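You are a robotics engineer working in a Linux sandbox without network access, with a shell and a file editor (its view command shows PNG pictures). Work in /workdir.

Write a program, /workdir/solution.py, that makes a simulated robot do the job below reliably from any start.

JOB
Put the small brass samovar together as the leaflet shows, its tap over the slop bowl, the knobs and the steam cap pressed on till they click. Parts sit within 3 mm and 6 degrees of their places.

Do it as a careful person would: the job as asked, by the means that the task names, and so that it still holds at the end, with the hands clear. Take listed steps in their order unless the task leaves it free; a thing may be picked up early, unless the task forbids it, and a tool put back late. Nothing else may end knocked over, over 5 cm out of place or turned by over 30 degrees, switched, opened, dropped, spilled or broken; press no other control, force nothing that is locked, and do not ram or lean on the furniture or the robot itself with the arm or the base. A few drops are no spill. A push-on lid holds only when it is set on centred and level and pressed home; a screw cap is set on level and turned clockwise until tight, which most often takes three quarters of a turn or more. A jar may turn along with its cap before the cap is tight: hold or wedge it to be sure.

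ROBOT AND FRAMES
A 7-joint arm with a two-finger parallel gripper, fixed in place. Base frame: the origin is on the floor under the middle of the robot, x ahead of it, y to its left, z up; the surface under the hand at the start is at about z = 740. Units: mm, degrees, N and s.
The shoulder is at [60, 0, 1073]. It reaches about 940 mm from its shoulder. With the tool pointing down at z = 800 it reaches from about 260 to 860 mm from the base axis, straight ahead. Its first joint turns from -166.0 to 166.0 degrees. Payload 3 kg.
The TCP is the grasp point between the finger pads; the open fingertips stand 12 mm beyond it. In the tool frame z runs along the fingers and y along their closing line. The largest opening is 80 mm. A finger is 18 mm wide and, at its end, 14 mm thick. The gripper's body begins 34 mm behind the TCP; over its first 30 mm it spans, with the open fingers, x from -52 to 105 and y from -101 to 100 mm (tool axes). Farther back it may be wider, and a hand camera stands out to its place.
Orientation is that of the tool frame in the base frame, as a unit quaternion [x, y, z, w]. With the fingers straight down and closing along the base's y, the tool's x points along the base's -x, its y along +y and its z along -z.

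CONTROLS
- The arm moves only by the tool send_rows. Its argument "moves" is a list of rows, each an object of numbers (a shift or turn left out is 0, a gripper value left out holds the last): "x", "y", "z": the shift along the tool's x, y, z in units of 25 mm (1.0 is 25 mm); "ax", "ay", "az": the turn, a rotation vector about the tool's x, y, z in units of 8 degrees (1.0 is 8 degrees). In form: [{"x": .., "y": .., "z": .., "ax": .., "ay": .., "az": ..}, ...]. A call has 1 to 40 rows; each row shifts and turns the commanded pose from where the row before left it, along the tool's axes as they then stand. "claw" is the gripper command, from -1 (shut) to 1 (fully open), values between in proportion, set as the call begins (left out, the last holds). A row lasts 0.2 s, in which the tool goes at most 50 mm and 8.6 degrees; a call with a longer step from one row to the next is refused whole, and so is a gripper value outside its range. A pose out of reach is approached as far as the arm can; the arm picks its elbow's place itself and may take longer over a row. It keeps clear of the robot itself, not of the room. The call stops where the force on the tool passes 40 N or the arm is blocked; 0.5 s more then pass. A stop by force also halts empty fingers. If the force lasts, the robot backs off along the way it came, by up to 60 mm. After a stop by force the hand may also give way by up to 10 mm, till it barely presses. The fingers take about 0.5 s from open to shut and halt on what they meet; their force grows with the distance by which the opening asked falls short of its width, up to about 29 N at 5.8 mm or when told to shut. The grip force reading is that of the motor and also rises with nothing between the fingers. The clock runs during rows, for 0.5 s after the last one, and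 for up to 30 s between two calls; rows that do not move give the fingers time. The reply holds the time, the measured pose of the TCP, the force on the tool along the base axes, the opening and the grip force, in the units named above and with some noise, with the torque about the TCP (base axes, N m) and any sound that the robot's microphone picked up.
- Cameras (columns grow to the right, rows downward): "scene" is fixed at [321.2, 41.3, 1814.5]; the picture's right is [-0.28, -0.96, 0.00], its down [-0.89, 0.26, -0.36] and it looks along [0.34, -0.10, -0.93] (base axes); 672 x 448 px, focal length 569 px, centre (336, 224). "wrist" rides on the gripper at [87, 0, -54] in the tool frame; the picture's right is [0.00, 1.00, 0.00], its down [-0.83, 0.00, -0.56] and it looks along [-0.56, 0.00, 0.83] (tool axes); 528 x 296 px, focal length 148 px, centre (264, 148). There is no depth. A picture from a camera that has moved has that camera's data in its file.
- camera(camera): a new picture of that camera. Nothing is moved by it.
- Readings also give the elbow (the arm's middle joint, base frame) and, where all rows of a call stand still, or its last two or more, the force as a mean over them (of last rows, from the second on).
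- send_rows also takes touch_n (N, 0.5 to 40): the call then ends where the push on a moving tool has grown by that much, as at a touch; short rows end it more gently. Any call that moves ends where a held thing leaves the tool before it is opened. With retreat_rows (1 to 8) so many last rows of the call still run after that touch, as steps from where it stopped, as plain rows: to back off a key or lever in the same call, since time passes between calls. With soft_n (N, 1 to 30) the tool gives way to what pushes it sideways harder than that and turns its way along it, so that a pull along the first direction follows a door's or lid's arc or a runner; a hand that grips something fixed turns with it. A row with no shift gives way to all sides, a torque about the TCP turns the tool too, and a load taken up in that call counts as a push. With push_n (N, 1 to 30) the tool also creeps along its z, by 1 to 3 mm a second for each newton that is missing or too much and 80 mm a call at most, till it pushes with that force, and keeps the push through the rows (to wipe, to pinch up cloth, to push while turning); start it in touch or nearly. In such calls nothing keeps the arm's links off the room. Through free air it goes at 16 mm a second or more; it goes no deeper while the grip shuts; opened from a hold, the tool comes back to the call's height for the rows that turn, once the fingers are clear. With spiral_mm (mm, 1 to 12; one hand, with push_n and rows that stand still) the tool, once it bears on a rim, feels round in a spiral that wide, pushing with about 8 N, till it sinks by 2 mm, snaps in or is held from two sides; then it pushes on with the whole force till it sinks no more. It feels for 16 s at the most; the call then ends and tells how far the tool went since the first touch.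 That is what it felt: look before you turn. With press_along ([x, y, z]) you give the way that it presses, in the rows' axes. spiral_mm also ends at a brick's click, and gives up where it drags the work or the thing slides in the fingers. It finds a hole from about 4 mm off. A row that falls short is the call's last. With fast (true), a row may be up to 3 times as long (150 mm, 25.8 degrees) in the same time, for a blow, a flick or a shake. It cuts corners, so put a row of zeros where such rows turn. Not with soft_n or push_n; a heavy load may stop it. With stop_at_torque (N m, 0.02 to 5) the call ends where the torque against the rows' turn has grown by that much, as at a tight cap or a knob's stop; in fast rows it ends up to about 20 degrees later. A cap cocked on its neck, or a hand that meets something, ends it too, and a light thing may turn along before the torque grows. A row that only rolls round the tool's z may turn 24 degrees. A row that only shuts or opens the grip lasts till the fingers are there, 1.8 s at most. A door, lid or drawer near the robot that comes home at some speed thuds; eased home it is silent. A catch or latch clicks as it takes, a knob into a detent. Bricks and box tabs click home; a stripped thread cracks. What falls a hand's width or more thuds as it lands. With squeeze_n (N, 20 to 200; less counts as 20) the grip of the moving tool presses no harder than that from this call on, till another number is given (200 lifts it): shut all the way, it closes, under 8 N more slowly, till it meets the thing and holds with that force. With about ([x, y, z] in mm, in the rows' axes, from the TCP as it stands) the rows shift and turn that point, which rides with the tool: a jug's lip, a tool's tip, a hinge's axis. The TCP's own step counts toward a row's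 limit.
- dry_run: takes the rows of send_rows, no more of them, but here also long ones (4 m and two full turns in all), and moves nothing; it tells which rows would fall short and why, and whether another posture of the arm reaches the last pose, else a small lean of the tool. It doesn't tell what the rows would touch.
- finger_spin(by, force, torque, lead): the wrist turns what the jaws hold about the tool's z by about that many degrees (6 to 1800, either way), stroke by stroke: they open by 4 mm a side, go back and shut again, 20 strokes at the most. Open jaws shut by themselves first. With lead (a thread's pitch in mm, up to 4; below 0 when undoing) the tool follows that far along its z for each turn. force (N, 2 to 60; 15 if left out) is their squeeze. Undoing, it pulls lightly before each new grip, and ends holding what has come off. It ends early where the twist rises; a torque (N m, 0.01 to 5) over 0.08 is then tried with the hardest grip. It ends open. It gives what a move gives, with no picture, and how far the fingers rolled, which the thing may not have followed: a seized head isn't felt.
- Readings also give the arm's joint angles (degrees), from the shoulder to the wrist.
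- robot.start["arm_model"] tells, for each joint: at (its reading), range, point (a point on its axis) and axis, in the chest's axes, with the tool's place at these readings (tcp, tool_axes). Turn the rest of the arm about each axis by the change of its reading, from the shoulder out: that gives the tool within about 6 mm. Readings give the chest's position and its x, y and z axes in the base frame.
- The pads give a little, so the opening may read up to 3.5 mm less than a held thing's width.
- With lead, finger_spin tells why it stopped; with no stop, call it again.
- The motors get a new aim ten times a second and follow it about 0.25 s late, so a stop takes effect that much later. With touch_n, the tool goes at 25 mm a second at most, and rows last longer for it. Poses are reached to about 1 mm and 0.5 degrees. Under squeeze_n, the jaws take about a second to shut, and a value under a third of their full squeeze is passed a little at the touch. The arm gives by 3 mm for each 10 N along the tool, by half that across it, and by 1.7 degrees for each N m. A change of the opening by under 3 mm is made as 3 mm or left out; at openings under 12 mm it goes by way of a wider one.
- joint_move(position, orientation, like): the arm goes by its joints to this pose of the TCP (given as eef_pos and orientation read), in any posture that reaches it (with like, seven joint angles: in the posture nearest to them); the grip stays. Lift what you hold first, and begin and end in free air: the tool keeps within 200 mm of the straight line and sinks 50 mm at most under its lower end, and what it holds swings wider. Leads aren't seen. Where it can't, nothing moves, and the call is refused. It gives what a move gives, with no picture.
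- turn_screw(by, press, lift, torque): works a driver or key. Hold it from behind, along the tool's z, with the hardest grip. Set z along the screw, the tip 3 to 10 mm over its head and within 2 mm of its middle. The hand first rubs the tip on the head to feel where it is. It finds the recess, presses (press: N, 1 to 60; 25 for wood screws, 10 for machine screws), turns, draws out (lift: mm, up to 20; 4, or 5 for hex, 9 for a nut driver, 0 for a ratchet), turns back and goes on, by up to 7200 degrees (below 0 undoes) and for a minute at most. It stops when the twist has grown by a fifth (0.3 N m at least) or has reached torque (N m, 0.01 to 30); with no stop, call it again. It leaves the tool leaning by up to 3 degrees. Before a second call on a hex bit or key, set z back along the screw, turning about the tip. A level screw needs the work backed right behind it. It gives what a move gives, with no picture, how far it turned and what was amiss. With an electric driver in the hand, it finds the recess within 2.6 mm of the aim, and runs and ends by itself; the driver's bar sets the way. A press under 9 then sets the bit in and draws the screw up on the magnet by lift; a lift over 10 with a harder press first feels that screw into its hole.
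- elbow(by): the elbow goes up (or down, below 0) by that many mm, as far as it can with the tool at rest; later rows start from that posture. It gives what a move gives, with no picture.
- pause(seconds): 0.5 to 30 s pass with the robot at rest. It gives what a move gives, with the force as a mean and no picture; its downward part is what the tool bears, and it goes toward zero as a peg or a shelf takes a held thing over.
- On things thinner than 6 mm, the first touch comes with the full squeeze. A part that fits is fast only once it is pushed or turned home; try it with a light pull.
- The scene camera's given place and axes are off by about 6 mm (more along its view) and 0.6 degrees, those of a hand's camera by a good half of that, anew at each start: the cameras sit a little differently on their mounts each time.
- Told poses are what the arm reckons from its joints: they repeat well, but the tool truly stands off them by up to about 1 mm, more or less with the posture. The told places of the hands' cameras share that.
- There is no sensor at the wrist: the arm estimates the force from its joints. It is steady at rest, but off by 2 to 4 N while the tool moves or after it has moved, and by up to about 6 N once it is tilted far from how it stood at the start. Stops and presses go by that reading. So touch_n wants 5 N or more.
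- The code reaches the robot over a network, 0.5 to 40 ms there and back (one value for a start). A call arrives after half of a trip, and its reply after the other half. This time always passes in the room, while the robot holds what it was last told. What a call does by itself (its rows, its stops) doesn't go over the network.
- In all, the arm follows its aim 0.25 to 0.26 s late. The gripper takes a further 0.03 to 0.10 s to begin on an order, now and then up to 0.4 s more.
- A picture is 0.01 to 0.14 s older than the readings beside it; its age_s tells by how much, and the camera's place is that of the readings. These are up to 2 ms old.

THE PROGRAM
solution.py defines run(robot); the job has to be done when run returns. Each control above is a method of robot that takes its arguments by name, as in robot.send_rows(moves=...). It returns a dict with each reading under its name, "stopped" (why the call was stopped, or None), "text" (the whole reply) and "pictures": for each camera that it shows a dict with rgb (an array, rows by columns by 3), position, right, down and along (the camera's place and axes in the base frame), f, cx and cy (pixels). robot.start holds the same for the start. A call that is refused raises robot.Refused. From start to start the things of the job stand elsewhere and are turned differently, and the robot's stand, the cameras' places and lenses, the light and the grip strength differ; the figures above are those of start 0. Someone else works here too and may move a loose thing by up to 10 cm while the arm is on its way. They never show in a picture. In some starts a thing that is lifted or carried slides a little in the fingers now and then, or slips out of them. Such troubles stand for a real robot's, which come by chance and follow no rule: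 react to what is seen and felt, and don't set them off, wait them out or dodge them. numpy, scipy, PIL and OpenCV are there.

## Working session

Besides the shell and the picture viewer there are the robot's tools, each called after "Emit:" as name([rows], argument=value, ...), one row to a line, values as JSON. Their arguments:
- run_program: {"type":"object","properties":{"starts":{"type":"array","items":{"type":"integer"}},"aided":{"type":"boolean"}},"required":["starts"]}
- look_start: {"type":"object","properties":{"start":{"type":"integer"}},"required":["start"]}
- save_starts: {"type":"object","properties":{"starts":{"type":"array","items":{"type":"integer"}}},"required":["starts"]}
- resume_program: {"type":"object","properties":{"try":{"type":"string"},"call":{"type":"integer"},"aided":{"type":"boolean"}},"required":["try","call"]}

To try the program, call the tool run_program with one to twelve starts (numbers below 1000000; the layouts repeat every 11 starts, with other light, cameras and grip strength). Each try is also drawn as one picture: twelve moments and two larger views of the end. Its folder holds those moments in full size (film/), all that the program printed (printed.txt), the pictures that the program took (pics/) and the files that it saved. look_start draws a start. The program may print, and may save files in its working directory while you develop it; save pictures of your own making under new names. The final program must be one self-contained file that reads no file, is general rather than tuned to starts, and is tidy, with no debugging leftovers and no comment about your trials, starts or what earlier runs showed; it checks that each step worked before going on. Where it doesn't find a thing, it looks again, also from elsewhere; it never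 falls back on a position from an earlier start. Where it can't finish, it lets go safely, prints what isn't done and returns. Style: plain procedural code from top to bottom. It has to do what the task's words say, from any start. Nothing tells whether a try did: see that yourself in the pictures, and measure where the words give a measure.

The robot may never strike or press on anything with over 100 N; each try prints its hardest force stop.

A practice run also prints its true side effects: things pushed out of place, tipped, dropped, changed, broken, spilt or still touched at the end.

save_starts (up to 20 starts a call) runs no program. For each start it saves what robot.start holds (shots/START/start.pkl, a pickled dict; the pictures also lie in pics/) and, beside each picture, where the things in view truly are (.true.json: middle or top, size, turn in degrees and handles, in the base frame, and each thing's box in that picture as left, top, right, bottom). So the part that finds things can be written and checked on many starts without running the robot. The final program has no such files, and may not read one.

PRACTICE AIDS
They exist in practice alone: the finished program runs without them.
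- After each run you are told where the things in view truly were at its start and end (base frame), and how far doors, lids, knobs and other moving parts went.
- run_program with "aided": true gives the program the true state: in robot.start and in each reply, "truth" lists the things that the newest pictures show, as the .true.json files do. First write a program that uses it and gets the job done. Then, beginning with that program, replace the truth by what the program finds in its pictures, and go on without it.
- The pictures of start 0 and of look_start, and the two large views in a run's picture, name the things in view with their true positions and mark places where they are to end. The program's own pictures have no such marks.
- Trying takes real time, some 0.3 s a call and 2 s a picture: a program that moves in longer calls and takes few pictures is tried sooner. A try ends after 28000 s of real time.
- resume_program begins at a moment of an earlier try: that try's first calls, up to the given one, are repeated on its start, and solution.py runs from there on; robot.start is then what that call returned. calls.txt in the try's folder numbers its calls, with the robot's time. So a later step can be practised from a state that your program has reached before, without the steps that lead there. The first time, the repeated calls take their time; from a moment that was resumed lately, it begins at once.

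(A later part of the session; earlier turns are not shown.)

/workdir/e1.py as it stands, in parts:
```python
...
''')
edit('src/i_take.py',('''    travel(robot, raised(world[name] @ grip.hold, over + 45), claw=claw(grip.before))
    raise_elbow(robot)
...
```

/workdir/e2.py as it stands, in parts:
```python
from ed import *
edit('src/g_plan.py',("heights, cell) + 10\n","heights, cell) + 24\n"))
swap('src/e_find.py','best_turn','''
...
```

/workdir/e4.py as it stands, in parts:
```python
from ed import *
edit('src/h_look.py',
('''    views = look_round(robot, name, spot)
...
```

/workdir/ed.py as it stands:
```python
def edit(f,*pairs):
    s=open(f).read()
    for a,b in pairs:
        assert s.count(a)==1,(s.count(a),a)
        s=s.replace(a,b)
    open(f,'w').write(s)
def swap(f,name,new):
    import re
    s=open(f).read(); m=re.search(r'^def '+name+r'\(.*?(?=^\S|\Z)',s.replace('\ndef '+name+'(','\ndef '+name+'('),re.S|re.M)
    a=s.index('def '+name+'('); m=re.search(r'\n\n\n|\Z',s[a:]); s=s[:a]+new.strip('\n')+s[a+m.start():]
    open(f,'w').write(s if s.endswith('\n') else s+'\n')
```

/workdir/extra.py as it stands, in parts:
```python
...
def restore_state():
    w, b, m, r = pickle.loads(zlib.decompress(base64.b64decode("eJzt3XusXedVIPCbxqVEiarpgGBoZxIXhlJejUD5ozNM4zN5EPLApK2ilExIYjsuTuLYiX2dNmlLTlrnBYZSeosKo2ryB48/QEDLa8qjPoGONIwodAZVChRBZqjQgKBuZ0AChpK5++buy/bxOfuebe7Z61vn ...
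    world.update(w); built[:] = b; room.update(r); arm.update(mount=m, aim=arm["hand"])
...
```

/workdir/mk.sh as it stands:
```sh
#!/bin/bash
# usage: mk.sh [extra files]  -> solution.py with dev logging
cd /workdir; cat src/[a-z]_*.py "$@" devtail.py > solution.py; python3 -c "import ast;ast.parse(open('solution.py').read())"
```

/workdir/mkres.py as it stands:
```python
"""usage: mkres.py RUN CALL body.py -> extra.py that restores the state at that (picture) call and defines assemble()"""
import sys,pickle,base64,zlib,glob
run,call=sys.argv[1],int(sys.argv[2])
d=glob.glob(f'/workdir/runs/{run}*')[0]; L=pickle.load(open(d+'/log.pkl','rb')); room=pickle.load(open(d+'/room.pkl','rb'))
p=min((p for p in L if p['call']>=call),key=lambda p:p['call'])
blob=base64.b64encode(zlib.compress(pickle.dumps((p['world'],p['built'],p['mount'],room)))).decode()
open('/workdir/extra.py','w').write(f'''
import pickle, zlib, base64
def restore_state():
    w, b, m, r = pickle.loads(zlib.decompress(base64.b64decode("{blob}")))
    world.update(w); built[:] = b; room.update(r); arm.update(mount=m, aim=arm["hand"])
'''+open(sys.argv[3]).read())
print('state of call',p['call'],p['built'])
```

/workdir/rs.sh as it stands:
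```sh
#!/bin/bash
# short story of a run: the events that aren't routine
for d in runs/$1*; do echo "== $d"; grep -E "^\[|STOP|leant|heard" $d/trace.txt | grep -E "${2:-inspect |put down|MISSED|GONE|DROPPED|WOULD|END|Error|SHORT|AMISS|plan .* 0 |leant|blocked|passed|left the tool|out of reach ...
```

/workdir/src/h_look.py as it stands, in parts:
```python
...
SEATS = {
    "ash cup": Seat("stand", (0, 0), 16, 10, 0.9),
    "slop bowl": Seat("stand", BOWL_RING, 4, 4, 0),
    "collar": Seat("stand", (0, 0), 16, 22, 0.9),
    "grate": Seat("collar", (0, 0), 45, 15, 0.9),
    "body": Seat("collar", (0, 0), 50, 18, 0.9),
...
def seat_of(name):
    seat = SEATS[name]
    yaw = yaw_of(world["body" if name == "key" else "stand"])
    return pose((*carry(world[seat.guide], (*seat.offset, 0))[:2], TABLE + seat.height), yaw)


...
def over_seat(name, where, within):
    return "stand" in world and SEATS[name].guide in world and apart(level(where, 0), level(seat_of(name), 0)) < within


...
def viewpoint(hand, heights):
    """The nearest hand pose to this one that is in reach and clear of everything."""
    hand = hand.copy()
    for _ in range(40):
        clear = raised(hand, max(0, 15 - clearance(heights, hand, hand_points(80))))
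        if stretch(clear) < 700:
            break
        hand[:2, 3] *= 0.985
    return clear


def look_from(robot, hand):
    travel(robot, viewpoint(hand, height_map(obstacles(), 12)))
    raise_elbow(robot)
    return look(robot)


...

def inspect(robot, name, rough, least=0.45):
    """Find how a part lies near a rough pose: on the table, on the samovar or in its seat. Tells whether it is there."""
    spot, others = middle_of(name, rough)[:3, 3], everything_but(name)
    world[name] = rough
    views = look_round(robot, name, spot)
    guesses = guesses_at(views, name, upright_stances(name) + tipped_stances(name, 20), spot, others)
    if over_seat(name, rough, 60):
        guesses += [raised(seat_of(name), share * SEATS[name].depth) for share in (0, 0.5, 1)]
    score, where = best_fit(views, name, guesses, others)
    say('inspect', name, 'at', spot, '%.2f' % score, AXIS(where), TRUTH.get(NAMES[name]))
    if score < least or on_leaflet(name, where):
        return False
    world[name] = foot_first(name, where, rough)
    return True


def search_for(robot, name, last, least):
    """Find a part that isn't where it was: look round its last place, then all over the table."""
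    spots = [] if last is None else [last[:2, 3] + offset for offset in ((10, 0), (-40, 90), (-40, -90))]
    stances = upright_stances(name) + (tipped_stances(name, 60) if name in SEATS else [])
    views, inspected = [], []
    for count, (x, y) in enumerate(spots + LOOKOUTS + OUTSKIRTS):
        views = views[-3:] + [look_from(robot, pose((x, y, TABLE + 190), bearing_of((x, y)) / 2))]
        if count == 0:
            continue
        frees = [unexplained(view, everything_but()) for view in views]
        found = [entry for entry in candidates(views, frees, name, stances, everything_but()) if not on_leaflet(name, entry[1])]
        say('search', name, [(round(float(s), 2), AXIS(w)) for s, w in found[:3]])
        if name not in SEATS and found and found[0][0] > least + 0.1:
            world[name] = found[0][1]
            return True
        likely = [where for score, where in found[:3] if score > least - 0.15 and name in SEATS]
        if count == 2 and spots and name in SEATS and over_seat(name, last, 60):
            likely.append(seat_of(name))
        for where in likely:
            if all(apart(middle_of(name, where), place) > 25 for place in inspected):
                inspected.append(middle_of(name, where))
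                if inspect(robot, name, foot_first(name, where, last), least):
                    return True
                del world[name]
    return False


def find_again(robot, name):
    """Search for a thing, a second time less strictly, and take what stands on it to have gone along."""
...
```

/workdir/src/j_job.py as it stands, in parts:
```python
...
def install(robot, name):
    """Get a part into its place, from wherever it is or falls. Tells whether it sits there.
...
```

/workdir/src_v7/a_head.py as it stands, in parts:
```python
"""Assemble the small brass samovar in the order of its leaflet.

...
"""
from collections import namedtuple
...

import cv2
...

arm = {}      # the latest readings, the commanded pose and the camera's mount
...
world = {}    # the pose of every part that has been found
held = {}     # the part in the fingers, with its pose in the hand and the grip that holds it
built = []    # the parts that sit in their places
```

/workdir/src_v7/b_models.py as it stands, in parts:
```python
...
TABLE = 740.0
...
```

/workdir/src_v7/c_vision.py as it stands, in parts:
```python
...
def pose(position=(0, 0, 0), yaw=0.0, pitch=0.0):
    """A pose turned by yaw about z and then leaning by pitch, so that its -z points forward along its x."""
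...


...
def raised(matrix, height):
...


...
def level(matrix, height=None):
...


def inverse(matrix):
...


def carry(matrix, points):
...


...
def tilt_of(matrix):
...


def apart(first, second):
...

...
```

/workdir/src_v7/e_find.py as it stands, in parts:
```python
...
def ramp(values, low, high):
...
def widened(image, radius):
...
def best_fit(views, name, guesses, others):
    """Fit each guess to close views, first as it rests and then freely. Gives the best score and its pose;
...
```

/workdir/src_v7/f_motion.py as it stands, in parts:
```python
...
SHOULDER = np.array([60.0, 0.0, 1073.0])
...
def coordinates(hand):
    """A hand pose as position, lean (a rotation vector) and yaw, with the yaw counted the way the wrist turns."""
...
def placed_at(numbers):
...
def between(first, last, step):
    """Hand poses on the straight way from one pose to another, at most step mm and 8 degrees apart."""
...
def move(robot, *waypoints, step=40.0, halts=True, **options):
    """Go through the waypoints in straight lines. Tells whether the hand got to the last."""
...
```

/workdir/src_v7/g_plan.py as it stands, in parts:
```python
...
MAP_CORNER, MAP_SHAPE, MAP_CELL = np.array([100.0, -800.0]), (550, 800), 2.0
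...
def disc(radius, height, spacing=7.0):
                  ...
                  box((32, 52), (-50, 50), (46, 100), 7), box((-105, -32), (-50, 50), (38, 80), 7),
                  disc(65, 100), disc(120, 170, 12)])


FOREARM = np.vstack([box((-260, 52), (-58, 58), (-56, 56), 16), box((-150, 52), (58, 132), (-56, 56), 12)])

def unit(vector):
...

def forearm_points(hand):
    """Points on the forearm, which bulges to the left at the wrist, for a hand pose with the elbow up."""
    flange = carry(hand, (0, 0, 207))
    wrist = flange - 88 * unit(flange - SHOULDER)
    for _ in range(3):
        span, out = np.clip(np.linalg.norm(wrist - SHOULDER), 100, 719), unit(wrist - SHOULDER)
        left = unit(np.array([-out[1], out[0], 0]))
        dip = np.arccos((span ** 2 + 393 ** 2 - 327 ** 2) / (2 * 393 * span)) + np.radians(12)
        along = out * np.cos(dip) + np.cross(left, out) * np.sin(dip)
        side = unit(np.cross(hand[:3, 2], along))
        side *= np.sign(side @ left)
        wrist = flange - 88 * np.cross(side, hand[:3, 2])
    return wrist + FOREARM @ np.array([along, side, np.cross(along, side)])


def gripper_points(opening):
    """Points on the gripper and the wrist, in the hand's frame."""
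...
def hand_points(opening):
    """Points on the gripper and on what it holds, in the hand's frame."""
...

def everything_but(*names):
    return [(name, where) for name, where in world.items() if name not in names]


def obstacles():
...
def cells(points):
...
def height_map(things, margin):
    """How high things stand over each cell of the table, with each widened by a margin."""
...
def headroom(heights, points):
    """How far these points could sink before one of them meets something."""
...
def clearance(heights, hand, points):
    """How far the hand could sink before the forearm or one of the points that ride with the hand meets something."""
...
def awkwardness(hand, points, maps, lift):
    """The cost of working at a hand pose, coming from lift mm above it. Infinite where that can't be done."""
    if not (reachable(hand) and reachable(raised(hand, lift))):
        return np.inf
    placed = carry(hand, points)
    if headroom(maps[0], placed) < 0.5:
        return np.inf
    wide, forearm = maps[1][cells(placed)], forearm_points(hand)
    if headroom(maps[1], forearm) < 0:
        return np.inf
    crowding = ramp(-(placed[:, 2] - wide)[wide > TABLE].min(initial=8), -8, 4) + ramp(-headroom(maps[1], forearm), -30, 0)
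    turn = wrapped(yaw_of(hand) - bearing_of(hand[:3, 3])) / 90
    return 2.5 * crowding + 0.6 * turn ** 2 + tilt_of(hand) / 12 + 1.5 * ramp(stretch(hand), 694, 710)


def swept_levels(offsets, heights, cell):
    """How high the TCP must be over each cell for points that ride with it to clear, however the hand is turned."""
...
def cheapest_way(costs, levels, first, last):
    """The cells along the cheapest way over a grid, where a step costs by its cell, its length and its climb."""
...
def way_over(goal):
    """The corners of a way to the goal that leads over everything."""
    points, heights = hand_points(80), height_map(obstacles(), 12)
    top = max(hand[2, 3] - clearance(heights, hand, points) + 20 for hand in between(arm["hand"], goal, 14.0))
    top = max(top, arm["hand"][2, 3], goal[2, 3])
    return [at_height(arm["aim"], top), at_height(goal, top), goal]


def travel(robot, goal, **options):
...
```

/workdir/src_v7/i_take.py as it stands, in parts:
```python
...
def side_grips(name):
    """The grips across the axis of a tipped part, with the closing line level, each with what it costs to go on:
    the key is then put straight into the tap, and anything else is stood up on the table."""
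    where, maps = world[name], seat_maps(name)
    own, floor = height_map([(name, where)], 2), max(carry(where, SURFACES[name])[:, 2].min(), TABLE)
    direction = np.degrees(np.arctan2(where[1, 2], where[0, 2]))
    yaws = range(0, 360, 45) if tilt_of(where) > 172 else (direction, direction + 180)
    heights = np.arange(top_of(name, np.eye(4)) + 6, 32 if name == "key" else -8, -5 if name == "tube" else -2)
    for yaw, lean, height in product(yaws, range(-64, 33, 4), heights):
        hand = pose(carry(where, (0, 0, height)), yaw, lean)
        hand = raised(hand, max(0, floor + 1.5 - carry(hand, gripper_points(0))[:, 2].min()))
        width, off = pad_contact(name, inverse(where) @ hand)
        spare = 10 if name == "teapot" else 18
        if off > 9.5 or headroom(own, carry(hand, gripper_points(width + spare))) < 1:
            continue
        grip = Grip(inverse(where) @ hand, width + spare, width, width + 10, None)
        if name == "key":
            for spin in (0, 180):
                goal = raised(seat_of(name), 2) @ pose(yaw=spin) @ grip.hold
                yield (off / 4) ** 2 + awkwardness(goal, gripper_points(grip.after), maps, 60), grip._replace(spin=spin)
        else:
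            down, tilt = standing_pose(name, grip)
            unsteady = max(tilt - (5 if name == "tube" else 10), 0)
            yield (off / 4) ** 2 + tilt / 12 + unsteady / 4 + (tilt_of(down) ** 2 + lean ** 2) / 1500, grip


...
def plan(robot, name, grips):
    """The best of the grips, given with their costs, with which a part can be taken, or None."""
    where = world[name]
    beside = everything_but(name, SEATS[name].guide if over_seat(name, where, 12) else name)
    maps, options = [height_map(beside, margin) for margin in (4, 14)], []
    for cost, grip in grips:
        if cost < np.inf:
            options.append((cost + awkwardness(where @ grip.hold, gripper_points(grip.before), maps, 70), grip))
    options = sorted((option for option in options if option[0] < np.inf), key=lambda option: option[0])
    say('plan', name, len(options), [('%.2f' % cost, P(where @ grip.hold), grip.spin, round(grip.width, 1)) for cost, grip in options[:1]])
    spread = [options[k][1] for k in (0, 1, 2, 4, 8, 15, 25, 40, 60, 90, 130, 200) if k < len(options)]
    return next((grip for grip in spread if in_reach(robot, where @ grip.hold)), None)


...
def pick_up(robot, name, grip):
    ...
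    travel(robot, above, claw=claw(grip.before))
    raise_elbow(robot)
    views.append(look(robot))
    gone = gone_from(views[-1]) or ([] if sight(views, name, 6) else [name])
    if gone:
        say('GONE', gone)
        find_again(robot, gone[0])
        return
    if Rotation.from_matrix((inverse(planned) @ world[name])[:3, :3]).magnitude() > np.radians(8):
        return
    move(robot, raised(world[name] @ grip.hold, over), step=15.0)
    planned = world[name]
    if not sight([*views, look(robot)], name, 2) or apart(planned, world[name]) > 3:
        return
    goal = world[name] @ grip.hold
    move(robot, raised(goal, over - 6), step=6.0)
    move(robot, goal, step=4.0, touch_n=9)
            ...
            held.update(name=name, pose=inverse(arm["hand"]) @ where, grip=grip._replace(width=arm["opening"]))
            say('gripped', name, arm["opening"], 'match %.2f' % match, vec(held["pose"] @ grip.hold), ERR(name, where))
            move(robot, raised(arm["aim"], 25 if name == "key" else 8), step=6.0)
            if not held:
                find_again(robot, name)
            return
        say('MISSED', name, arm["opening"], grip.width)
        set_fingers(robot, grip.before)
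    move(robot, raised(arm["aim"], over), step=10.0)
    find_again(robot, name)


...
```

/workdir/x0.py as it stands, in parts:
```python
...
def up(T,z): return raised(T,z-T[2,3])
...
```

```bash
cd /workdir && python3 - <<'EOF'
from ed import *
swap('src/g_plan.py','forearm_points','''def forearm_frame(hand):
    """The frame at the wrist whose x runs along the forearm and y along the wrist's hinge, with the elbow up."""
    flange = carry(hand, (0, 0, 207))
    wrist = flange - 88 * unit(flange - SHOULDER)
    for _ in range(3):
        span, out = np.clip(np.linalg.norm(wrist - SHOULDER), 100, 719), unit(wrist - SHOULDER)
        left = unit(np.array([-out[1], out[0], 0]))
        dip = np.arccos((span ** 2 + 393 ** 2 - 327 ** 2) / (2 * 393 * span)) + np.radians(12)
        along = out * np.cos(dip) + np.cross(left, out) * np.sin(dip)
        side = unit(np.cross(hand[:3, 2], along))
        side *= np.sign(side @ left)
        wrist = flange - 88 * np.cross(side, hand[:3, 2])
    frame = pose(wrist)
    frame[:3, :3] = np.column_stack([along, side, np.cross(along, side)])
    return frame


def forearm_points(hand):
    return carry(forearm_frame(hand), FOREARM)
''')
edit('src/g_plan.py',
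('''FOREARM = np.vstack(''','''# The forearm bulges to the left at the wrist.
FOREARM = np.vstack('''),
('''                  disc(65, 100), disc(120, 170, 12)])


''','''                  disc(65, 100), disc(120, 170, 12)])

'''),
('''    wide, forearm = maps[1][cells(placed)], forearm_points(hand)
    if headroom(maps[1], forearm) < 0:
        return np.inf
    crowding = ramp(-(placed[:, 2] - wide)[wide > TABLE].min(initial=8), -8, 4) + ramp(-headroom(maps[1], forearm), -30, 0)
''','''    wide, forearm = maps[1][cells(placed)], forearm_frame(hand)
    under_arm, wrist_bend = headroom(maps[1], carry(forearm, FOREARM)), np.degrees(np.arcsin(forearm[:3, 2] @ hand[:3, 2]))
    if under_arm < 0 or wrist_bend < -24:
        return np.inf
    crowding = ramp(-(placed[:, 2] - wide)[wide > TABLE].min(initial=8), -8, 4) + ramp(-under_arm, -30, 0)
'''),
('''def everything_but(*names):''','''def envelope():
    """Points on all that the hand may take up, with the fingers at any opening."""
    return np.vstack([hand_points(80), gripper_points(40), gripper_points(0)])


def everything_but(*names):'''),
('''    points, heights = hand_points(80), height_map(obstacles(), 12)''','''    points, heights = envelope(), height_map(obstacles(), 12)'''))
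swap('src/g_plan.py','route','''def ground_track(start, end, points):
    """Places along a way between two places that leads low, within easy reach, and over bare table as far as can be."""
    heights, cell = height_map(obstacles(), 10)[::3, ::3], 3 * MAP_CELL
    levels = swept_levels(points @ arm["hand"][:3, :3].T, heights, cell)
    ground = np.dstack(np.indices(heights.shape)) * cell + MAP_CORNER
    out = np.linalg.norm(ground - SHOULDER[:2], axis=2)
    farthest = max(np.linalg.norm(start - SHOULDER[:2]), np.linalg.norm(end - SHOULDER[:2]), 680)
    crowded = cv2.GaussianBlur(np.float32(widened(heights, 2) > TABLE), (0, 0), 3)
    costs = 25 + levels - levels.min() + 80 * crowded + 10 * np.maximum(0, np.maximum(out - farthest, 380 - out))
    first, last = (tuple(np.round((place - MAP_CORNER) / cell).astype(int)) for place in (start, end))
    return np.vstack([start, ground[tuple(cheapest_way(costs, levels / cell, first, last)[1:-1].T)], end])


def route(goal):
    """Hand poses on a way to the goal that keeps a held part low. The hand turns most where the arm is least stretched."""
    start, end, points = coordinates(arm["hand"]), coordinates(goal), hand_points(arm["opening"])
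    places, heights = ground_track(start[:2], end[:2], points), height_map(obstacles(), 14)
    out = np.linalg.norm(places - SHOULDER[:2], axis=1)
    ease = np.cumsum((max(out[0], out[-1], 680) + 20 - out).clip(10, 200) ** 2)
    turns = start[3:] + np.outer((ease - ease[0]) / (ease[-1] - ease[0]), end[3:] - start[3:])

    def hands_at(levels):
        return [placed_at(numbers) for numbers in np.column_stack([places, levels, turns])]

    safe, flat = np.where(heights > TABLE, heights + 24, TABLE + 16), hands_at(0 * out)
    legs = [-min(headroom(safe, carry(hand, points)) for hand in (a, *between(a, b, 6.0))) for a, b in zip(flat, flat[1:])]
    needed = np.maximum([0, *legs], [*legs, end[2]])
    needed += [max(0, 30 - headroom(heights, forearm_points(hand))) for hand in hands_at(needed)]
    along = np.concatenate([[0], np.linalg.norm(np.diff(places, axis=0), axis=1).cumsum()])
    return hands_at(np.max(needed - 2.5 * abs(along - along[:, None]), axis=1)) + [goal]
''')
edit('src/h_look.py',
('''clearance(heights, hand, hand_points(80))))''','''clearance(heights, hand, envelope())))'''),
('''    travel(robot, viewpoint(hand, height_map(obstacles(), 12)))
''','''    travel(robot, viewpoint(hand, height_map(obstacles(), 12)), **({} if held else {"claw": 1.0}))
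'''),
('''def inspect(robot, name, rough, least=0.45):''','''def nests(name, near):
    """The poses in which a part that fell near a pose may have come to rest in its seat, or the key in its block."""
    poses = []
    if name in SEATS and over_seat(name, near, 60):
        poses += [raised(seat_of(name), share * SEATS[name].depth) for share in (0, 0.5, 1)]
    if name == "key" and "key block" in world and apart(level(near, 0), level(world["key block"], 0)) < 25:
        poses += [raised(world["key block"], 6) @ pose(yaw=turn) for turn in range(0, 180, 20)]
    return poses


def inspect(robot, name, rough, least=0.45):'''),
('''    if over_seat(name, rough, 60):
        guesses += [raised(seat_of(name), share * SEATS[name].depth) for share in (0, 0.5, 1)]
    score, where = best_fit(views, name, guesses, others)
''','''    score, where = best_fit(views, name, guesses + nests(name, rough), others)
'''),
('''        if count == 2 and spots and name in SEATS and over_seat(name, last, 60):
            likely.append(seat_of(name))
''','''        if count == 2 and spots:
            likely += nests(name, last)[:1]
'''))
edit('src/i_take.py',
('''            unsteady = max(tilt - (5 if name == "tube" else 10), 0)
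            yield (off / 4) ** 2 + tilt / 12 + unsteady / 4 + (tilt_of(down) ** 2 + lean ** 2) / 1500, grip
''','''            outcome = np.interp(tilt, (0, 5 if name == "tube" else 10, 50, 95, 180), (0, 0.8, 14, 14, 40))
            yield (off / 4) ** 2 + outcome + (tilt_of(down) ** 2 + lean ** 2) / 1500, grip
'''),
('''        if cost < np.inf:
            options.append((cost + awkwardness(where @ grip.hold, gripper_points(grip.before), maps, 70), grip))
''','''        if cost < np.inf:
            hand = where @ grip.hold
            cost += 3 * sum(apart(hand, other) < 25 and angle_between(hand, other) < 20 for other in failures)
            options.append((cost + awkwardness(hand, gripper_points(grip.before), maps, 70), grip))
'''),
('''    if Rotation.from_matrix((inverse(planned) @ world[name])[:3, :3]).magnitude() > np.radians(8):''','''    if angle_between(planned, world[name]) > 8:'''),
('''    move(robot, raised(arm["aim"], over), step=10.0)
    find_again(robot, name)
''','''    failures.append(goal)
    move(robot, raised(arm["aim"], over), step=10.0)
    find_again(robot, name)
'''))
edit('src/a_head.py',('''built = []    # the parts that sit in their places
''','''built = []    # the parts that sit in their places
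failures = []  # the hand poses with which a part could not be taken
'''))
EOF
sed -n 1,75p src/c_vision.py
```

```text
# ---------------------------------------------------------------- poses and pictures

def pose(position=(0, 0, 0), yaw=0.0, pitch=0.0):
    """A pose turned by yaw about z and then leaning by pitch, so that its -z points forward along its x."""
    matrix = np.eye(4)
    matrix[:3, :3] = Rotation.from_euler("ZY", [yaw, -pitch], degrees=True).as_matrix()
    matrix[:3, 3] = position
    return matrix


def twist(step):
    """The small motion given by three shifts and a rotation vector."""
    matrix = np.eye(4)
    matrix[:3, :3] = Rotation.from_rotvec(step[3:], degrees=True).as_matrix()
    matrix[:3, 3] = step[:3]
    return matrix


def raised(matrix, height):
    return pose((0, 0, height)) @ matrix


def at_height(matrix, height):
    return raised(matrix, height - matrix[2, 3])


def level(matrix, height=None):
    return pose((*matrix[:2, 3], matrix[2, 3] if height is None else height), yaw_of(matrix))


def inverse(matrix):
    return np.linalg.inv(matrix)


def carry(matrix, points):
    return np.asarray(points, float) @ matrix[:3, :3].T + matrix[:3, 3]


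def yaw_of(matrix):
    return np.degrees(np.arctan2(-matrix[0, 1], matrix[1, 1]))


def tilt_of(matrix):
    return np.degrees(np.arccos(np.clip(matrix[2, 2], -1, 1)))


def apart(first, second):
    return np.linalg.norm(first[:3, 3] - second[:3, 3])


def wrapped(angle, period=360.0):
    return (angle + period / 2) % period - period / 2


def prepare(picture, correction, hand=None, opening=0.0):
    """A picture with its corrected camera pose and its colour gradients at twice the resolution."""
    told = np.eye(4)
    told[:3] = np.array([picture[key] for key in ("right", "down", "along", "position")]).T
    told[:3, :3] = Rotation.from_matrix(told[:3, :3]).as_matrix()
    rgb = np.asarray(picture["rgb"], np.float32) / 255
    gain = np.clip(0.36 / np.median(rgb[..., 1]), 0.7, 2.0)
    rough = np.log(cv2.GaussianBlur(rgb, (0, 0), 0.6) * gain + 0.12)
    channels = np.dstack([rough.mean(axis=2), 2.5 * (rough[..., 0] - rough[..., 1]), 1.6 * (rough[..., 2] - rough[..., 1])])
    fine = cv2.resize(channels.astype(np.float32), None, fx=2, fy=2, interpolation=cv2.INTER_CUBIC)
    gx, gy = cv2.Scharr(fine, -1, 1, 0, scale=1 / 16), cv2.Scharr(fine, -1, 0, 1, scale=1 / 16)
    tensor = np.dstack([(gx * gx - gy * gy).sum(axis=2), 2 * (gx * gy).sum(axis=2)])
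    return {"told": told, "camera": told @ correction, "f": picture["f"], "rgb": rgb, "tensor": tensor,
            "centre": np.array([picture["cx"], picture["cy"]]) - 0.5, "hand": hand, "opening": opening}


def project(view, points):
    local = carry(inverse(view["camera"]), points)
    return view["centre"] + view["f"] * local[..., :2] / np.maximum(local[..., 2:], 1.0)
```

```bash
cd /workdir && python3 - <<'EOF'
from ed import *
edit('src/c_vision.py',('''def wrapped(angle''','''def angle_between(first, second):
    return np.degrees(np.arccos(np.clip(((first[:3, :3] * second[:3, :3]).sum() - 1) / 2, -1, 1)))


def wrapped(angle'''))
EOF
cat > b3.py <<'EOF'
def assemble(robot):
    restore_state()
    world["key"] = raised(world["key block"], 31)
    find_again(robot, "key")
    for name in SEATS:
        if name in built: continue
        if not install(robot, name):
            return
        built.append(name)
        if name == "lid": return
EOF
python3 mkres.py 039_start58 124 b3.py && ./mk.sh extra.py
```

```text
state of call 124 ['ash cup', 'slop bowl', 'collar', 'grate', 'body']
```

Emit:
resume_program(try="039_start58", call=122, aided=true)

```text
start 58: the program ran to its end; ended at 394 s after 98 calls; force stops 0; side effects: none; picture: runs/040_start58/film.png
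truly, at the start (base frame, mm): samovar stand middle [751.0, 9.0, 753.0], turned -87.0 degrees; slop bowl middle [570.0, 50.0, 753.0], turned -83.0 degrees; ash cup middle [670.0, 196.0, 751.0], turned -93.0 degrees; draught collar middle [511.0, 278.0, 762.0], turned -102.0 degrees; fire grate middle [641.0, 348.0, 751.0], turned -67.0 degrees; samovar body middle [817.0, 228.0, 788.0], turned -98.0 degrees; fire tube middle [697.0, 420.0, 808.0], turned -101.0 degrees; tap key middle [568.0, -79.0, 772.0], turned -112.0 degrees; rim ring middle [845.0, -158.0, 748.0], turned -100.0 degrees; brass lid middle [839.0, -352.0, 753.0], turned -105.0 degrees; samovar crown middle [705.0, -131.0, 760.0], turned -88.0 degrees; flowered teapot middle [698.0, -272.0, 768.0], turned -100.0 degrees; leaf sieve middle [703.0, -416.0, 760.0], turned -119.0 degrees; china lid middle [475.0, -342.0, 754.0], turned -63.0 degrees; lid knob middle [554.0, -140.0, 751.0], turned -95.0 degrees; lid knob middle [573.0, -287.0, 751.0], turned -75.0 degrees
truly, at the end (base frame, mm): samovar stand middle [751.0, 9.0, 753.0], turned -87.0 degrees; slop bowl middle [683.0, 5.0, 757.0], turned -81.0 degrees; draught collar middle [788.0, 11.0, 778.0], turned -129.0 degrees; samovar body middle [763.0, 10.0, 838.0], turned -87.0 degrees; fire tube middle [788.0, 11.0, 861.0], turned -129.0 degrees; tap key middle [704.0, 8.0, 842.0], turned -88.0 degrees; rim ring middle [788.0, 11.0, 887.0], turned -157.0 degrees; brass lid middle [789.0, 11.0, 903.0], turned -86.0 degrees; samovar crown middle [705.0, -131.0, 760.0], turned -88.0 degrees; flowered teapot middle [698.0, -272.0, 768.0], turned -100.0 degrees; leaf sieve middle [703.0, -416.0, 760.0], turned -119.0 degrees; china lid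 middle [475.0, -342.0, 754.0], turned -63.0 degrees; lid knob middle [554.0, -140.0, 751.0], turned -95.0 degrees; lid knob middle [573.0, -287.0, 751.0], turned -75.0 degrees; steam cap middle [647.0, -176.0, 749.0], turned -77.0 degrees; key block middle [568.0, -79.0, 753.0], turned -112.0 degrees
Not done: steam cap, knob, second knob, crown, teapot, sieve, china lid
```

```bash
cd /workdir && W=150 ./rs.sh 040_start58 'inspect |put down|MISSED|GONE|DROPPED|WOULD|END|Error|SHORT|AMISS|RESEAT|TILTED|MAKE|blocked|passed|out of reach|plan |gripped' | grep -v elbow | head -12
cat > b2.py <<'EOF'
def assemble(robot):
    restore_state()
    for name in SEATS:
        if name in built: continue
        if not install(robot, name):
            return
        built.append(name)
        if name == "knob": return
EOF
python3 mkres.py 039_start63 259 b2.py && ./mk.sh extra.py
```

```text
== runs/040_start58
[14] inspect key at [568. -78. 773.3] 0.61 [566.9 -80.4 746. ] t0 d0 TRUE [568.0, -80.0, 772.0] t0
[14] plan key 23 [('0.01', '[566.9 -80.4 789. ] yaw -18 tilt 0', 180, 26.7)]
[25] gripped key 26.6 match 0.40 [-1. -0.1 -0.3 0. 0. -0.2] err [-1.8 0. 0. ] -179.2
[35] plan tube 245 [('0.00', '[696.7 419.7 868. ] yaw 30 tilt 0', 330, 37.8)]
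[44] gripped tube 37.1 match 0.27 [0.4 0.2 0.8 -0.2 0.1 -0. ] err [0.4 -0.4 0. ]
[55] plan ring 6 [('6.55', '[844.5 -157.6 765. ] yaw 60 tilt 16', 300, 72.6)]
[64] gripped ring 70.9 match 0.26 [0.5 -0.2 -0.4 -0. 0.2 0.1] err [-0.9 -0.3 0. ]
[74] plan lid 29 [('7.42', '[838.3 -350.6 769.6] yaw -25 tilt 24', 0, 48)]
[76] plan lid 16 [('7.75', '[838. -352. 769.6] yaw -42 tilt 24', 0, 48)]
[85] gripped lid 47.9 match 0.16 [-0.7 0.6 0.2 0. -0.1 -0. ] err [-1.9 1.2 0. ] -1.2
[98] END built 9 pictures 28 cpu 14
state of call 259 ['ash cup', 'slop bowl', 'collar', 'grate', 'body', 'key', 'tube', 'ring', 'lid']
```

Emit:
resume_program(try="039_start63", call=254, aided=true)

```text
start 63: the program ran to its end; ended at 663 s after 108 calls; force stops 0; side effects: none; picture: runs/041_start63/film.png
truly, at the start (base frame, mm): samovar stand middle [719.0, 13.0, 753.0], turned -89.0 degrees; slop bowl middle [539.0, 113.0, 753.0], turned -84.0 degrees; ash cup middle [526.0, 233.0, 751.0], turned -70.0 degrees; draught collar middle [606.0, 319.0, 762.0], turned -62.0 degrees; fire grate middle [707.0, 448.0, 751.0], turned -62.0 degrees; samovar body middle [771.0, 222.0, 788.0], turned -109.0 degrees; fire tube middle [696.0, 371.0, 808.0], turned -110.0 degrees; tap key middle [525.0, -20.0, 772.0], turned -94.0 degrees; rim ring middle [842.0, -151.0, 748.0], turned -63.0 degrees; brass lid middle [815.0, -335.0, 753.0], turned -56.0 degrees; samovar crown middle [676.0, -108.0, 760.0], turned -82.0 degrees; flowered teapot middle [664.0, -251.0, 768.0], turned -104.0 degrees; leaf sieve middle [658.0, -362.0, 760.0], turned -83.0 degrees; china lid middle [487.0, -298.0, 754.0], turned -96.0 degrees; lid knob middle [575.0, -165.0, 751.0], turned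 -59.0 degrees; lid knob middle [575.0, -275.0, 751.0], turned -112.0 degrees
truly, at the end (base frame, mm): samovar stand middle [719.0, 13.0, 753.0], turned -89.0 degrees; slop bowl middle [651.0, 12.0, 757.0], turned -99.0 degrees; draught collar middle [754.0, 13.0, 778.0], turned -90.0 degrees; samovar body middle [729.0, 14.0, 838.0], turned -89.0 degrees; fire tube middle [756.0, 14.0, 862.0], turned -138.0 degrees; tap key middle [671.0, 13.0, 842.0], turned -90.0 degrees; rim ring middle [756.0, 14.0, 887.0], turned -122.0 degrees; brass lid middle [757.0, 13.0, 903.0], turned -87.0 degrees; samovar crown middle [676.0, -108.0, 760.0], turned -82.0 degrees; flowered teapot middle [664.0, -251.0, 768.0], turned -104.0 degrees; leaf sieve middle [658.0, -362.0, 760.0], turned -83.0 degrees; china lid middle [487.0, -298.0, 754.0], turned -96.0 degrees; lid knob middle [575.0, -165.0, 751.0], turned -59.0 degrees; lid knob middle [755.0, 54.0, 912.0], turned -22.0 degrees; steam cap middle [798.0, 16.0, 910.0], turned -123.0 degrees; key block middle [525.0, -20.0, 753.0], turned -94.0 degrees
Not done: second knob, crown, teapot, sieve, china lid
```

```bash
cd /workdir && W=150 ./rs.sh 041_start63 'inspect |put down|MISSED|GONE|DROPPED|WOULD|END|Error|SHORT|AMISS|RESEAT|TILTED|MAKE|blocked|passed|out of reach|plan |gripped|pressed|eased' | grep -v elbow | head -30; ./mk.sh; cp -r src src_v8
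grep -E 'set_in send' runs/040_start58/trace.txt | cut -c1-120
```

```text
== runs/041_start63
[0] plan steam cap 440 [('20.87', '[493.1 65.6 755.1] yaw 20 tilt 12', None, (15.6))]
[8] gripped steam cap 15.1 match 0.47 [0.2 -0.7 -0.3 0.2 -0. -0.1] 
[10] put down steam cap ('[480. 160. 756.1] yaw 30 tilt 52', 'tilt 96')
[24] inspect steam cap at [477.7 158.3 747.7] 0.86 [484.5 164. 747.8] t90 d-151 None
[24] plan steam cap 457 [('9.66', '[470.9 156.5 755.9] yaw 29 tilt 20', None, (15.6))]
[33] gripped steam cap 15.1 match 0.61 [-0.9 -0.1 0.5 0. 0.2 0.1] 
[35] put down steam cap ('[480. 160. 758.2] yaw 30 tilt 54', 'tilt 16')
[49] inspect steam cap at [474.8 157.6 748.8] 0.76 [478.2 159.2 739.2] t5 d83 None
[49] plan steam cap 72 [('0.63', '[478.4 160.6 754.7] yaw 60 tilt 2', 300, 14.7)]
[58] gripped steam cap 15.1 match 0.64 [-0. -0.2 -0.3 0.2 -0.1 -0.1] 
[74] pressed True 17.3 [2. -0.1 -1.6]
[76] eased [-0.4 1.2] [0.5 0.2 -1.3] -0.2
[79] plan knob 84 [('0.39', '[575.6 -274.7 759. ] yaw -15 tilt 0', 90, 17.3)]
[88] gripped knob 17.3 match 0.38 [-0.5 -0. -0.5 0.1 -0.1 -0.2] err [0.3 -0.4 0. ]
[102] pressed True 15.1 [0.6 0.8 -0.8]
[104] eased [-1.3 -0. ] [0.1 -0.1 -0.5] 1.0
[108] END built 11 pictures 22 cpu 17
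   [27] assemble/install/put_in_place/set_in send_  t 269.0 [704.2, 6.6, 894.1] F [-0.8, -0.6, -0.6] w 26.6 29.0 q [-7, 
   [46] assemble/install/put_in_place/set_in send_  t 299.6 [700.2, 178.0, 881.2] F [-0.8, -0.6, -2.5] w 37.1 28.9 q [3,
   [47] assemble/install/put_in_place/set_in send_  t 306.1 [786.4, 11.0, 950.5] F [-0.9, -0.6, -2.7] w 37.1 29.6 q [-7,
   [66] assemble/install/put_in_place/set_in send_  t 340.3 [787.6, 10.6, 924.3] F [-0.5, -1.2, -2.5] w 70.9 0.1 q [8, 3
   [87] assemble/install/put_in_place/set_in send_  t 374.0 [795.9, -79.1, 982.0] F [-1.0, -0.1, -3.7] w 47.9 28.7 q [13
   [88] assemble/install/put_in_place/set_in send_  t 377.9 [787.4, 10.1, 972.8] F [-0.8, -0.8, -4.2] w 47.9 28.8 q [18,
```

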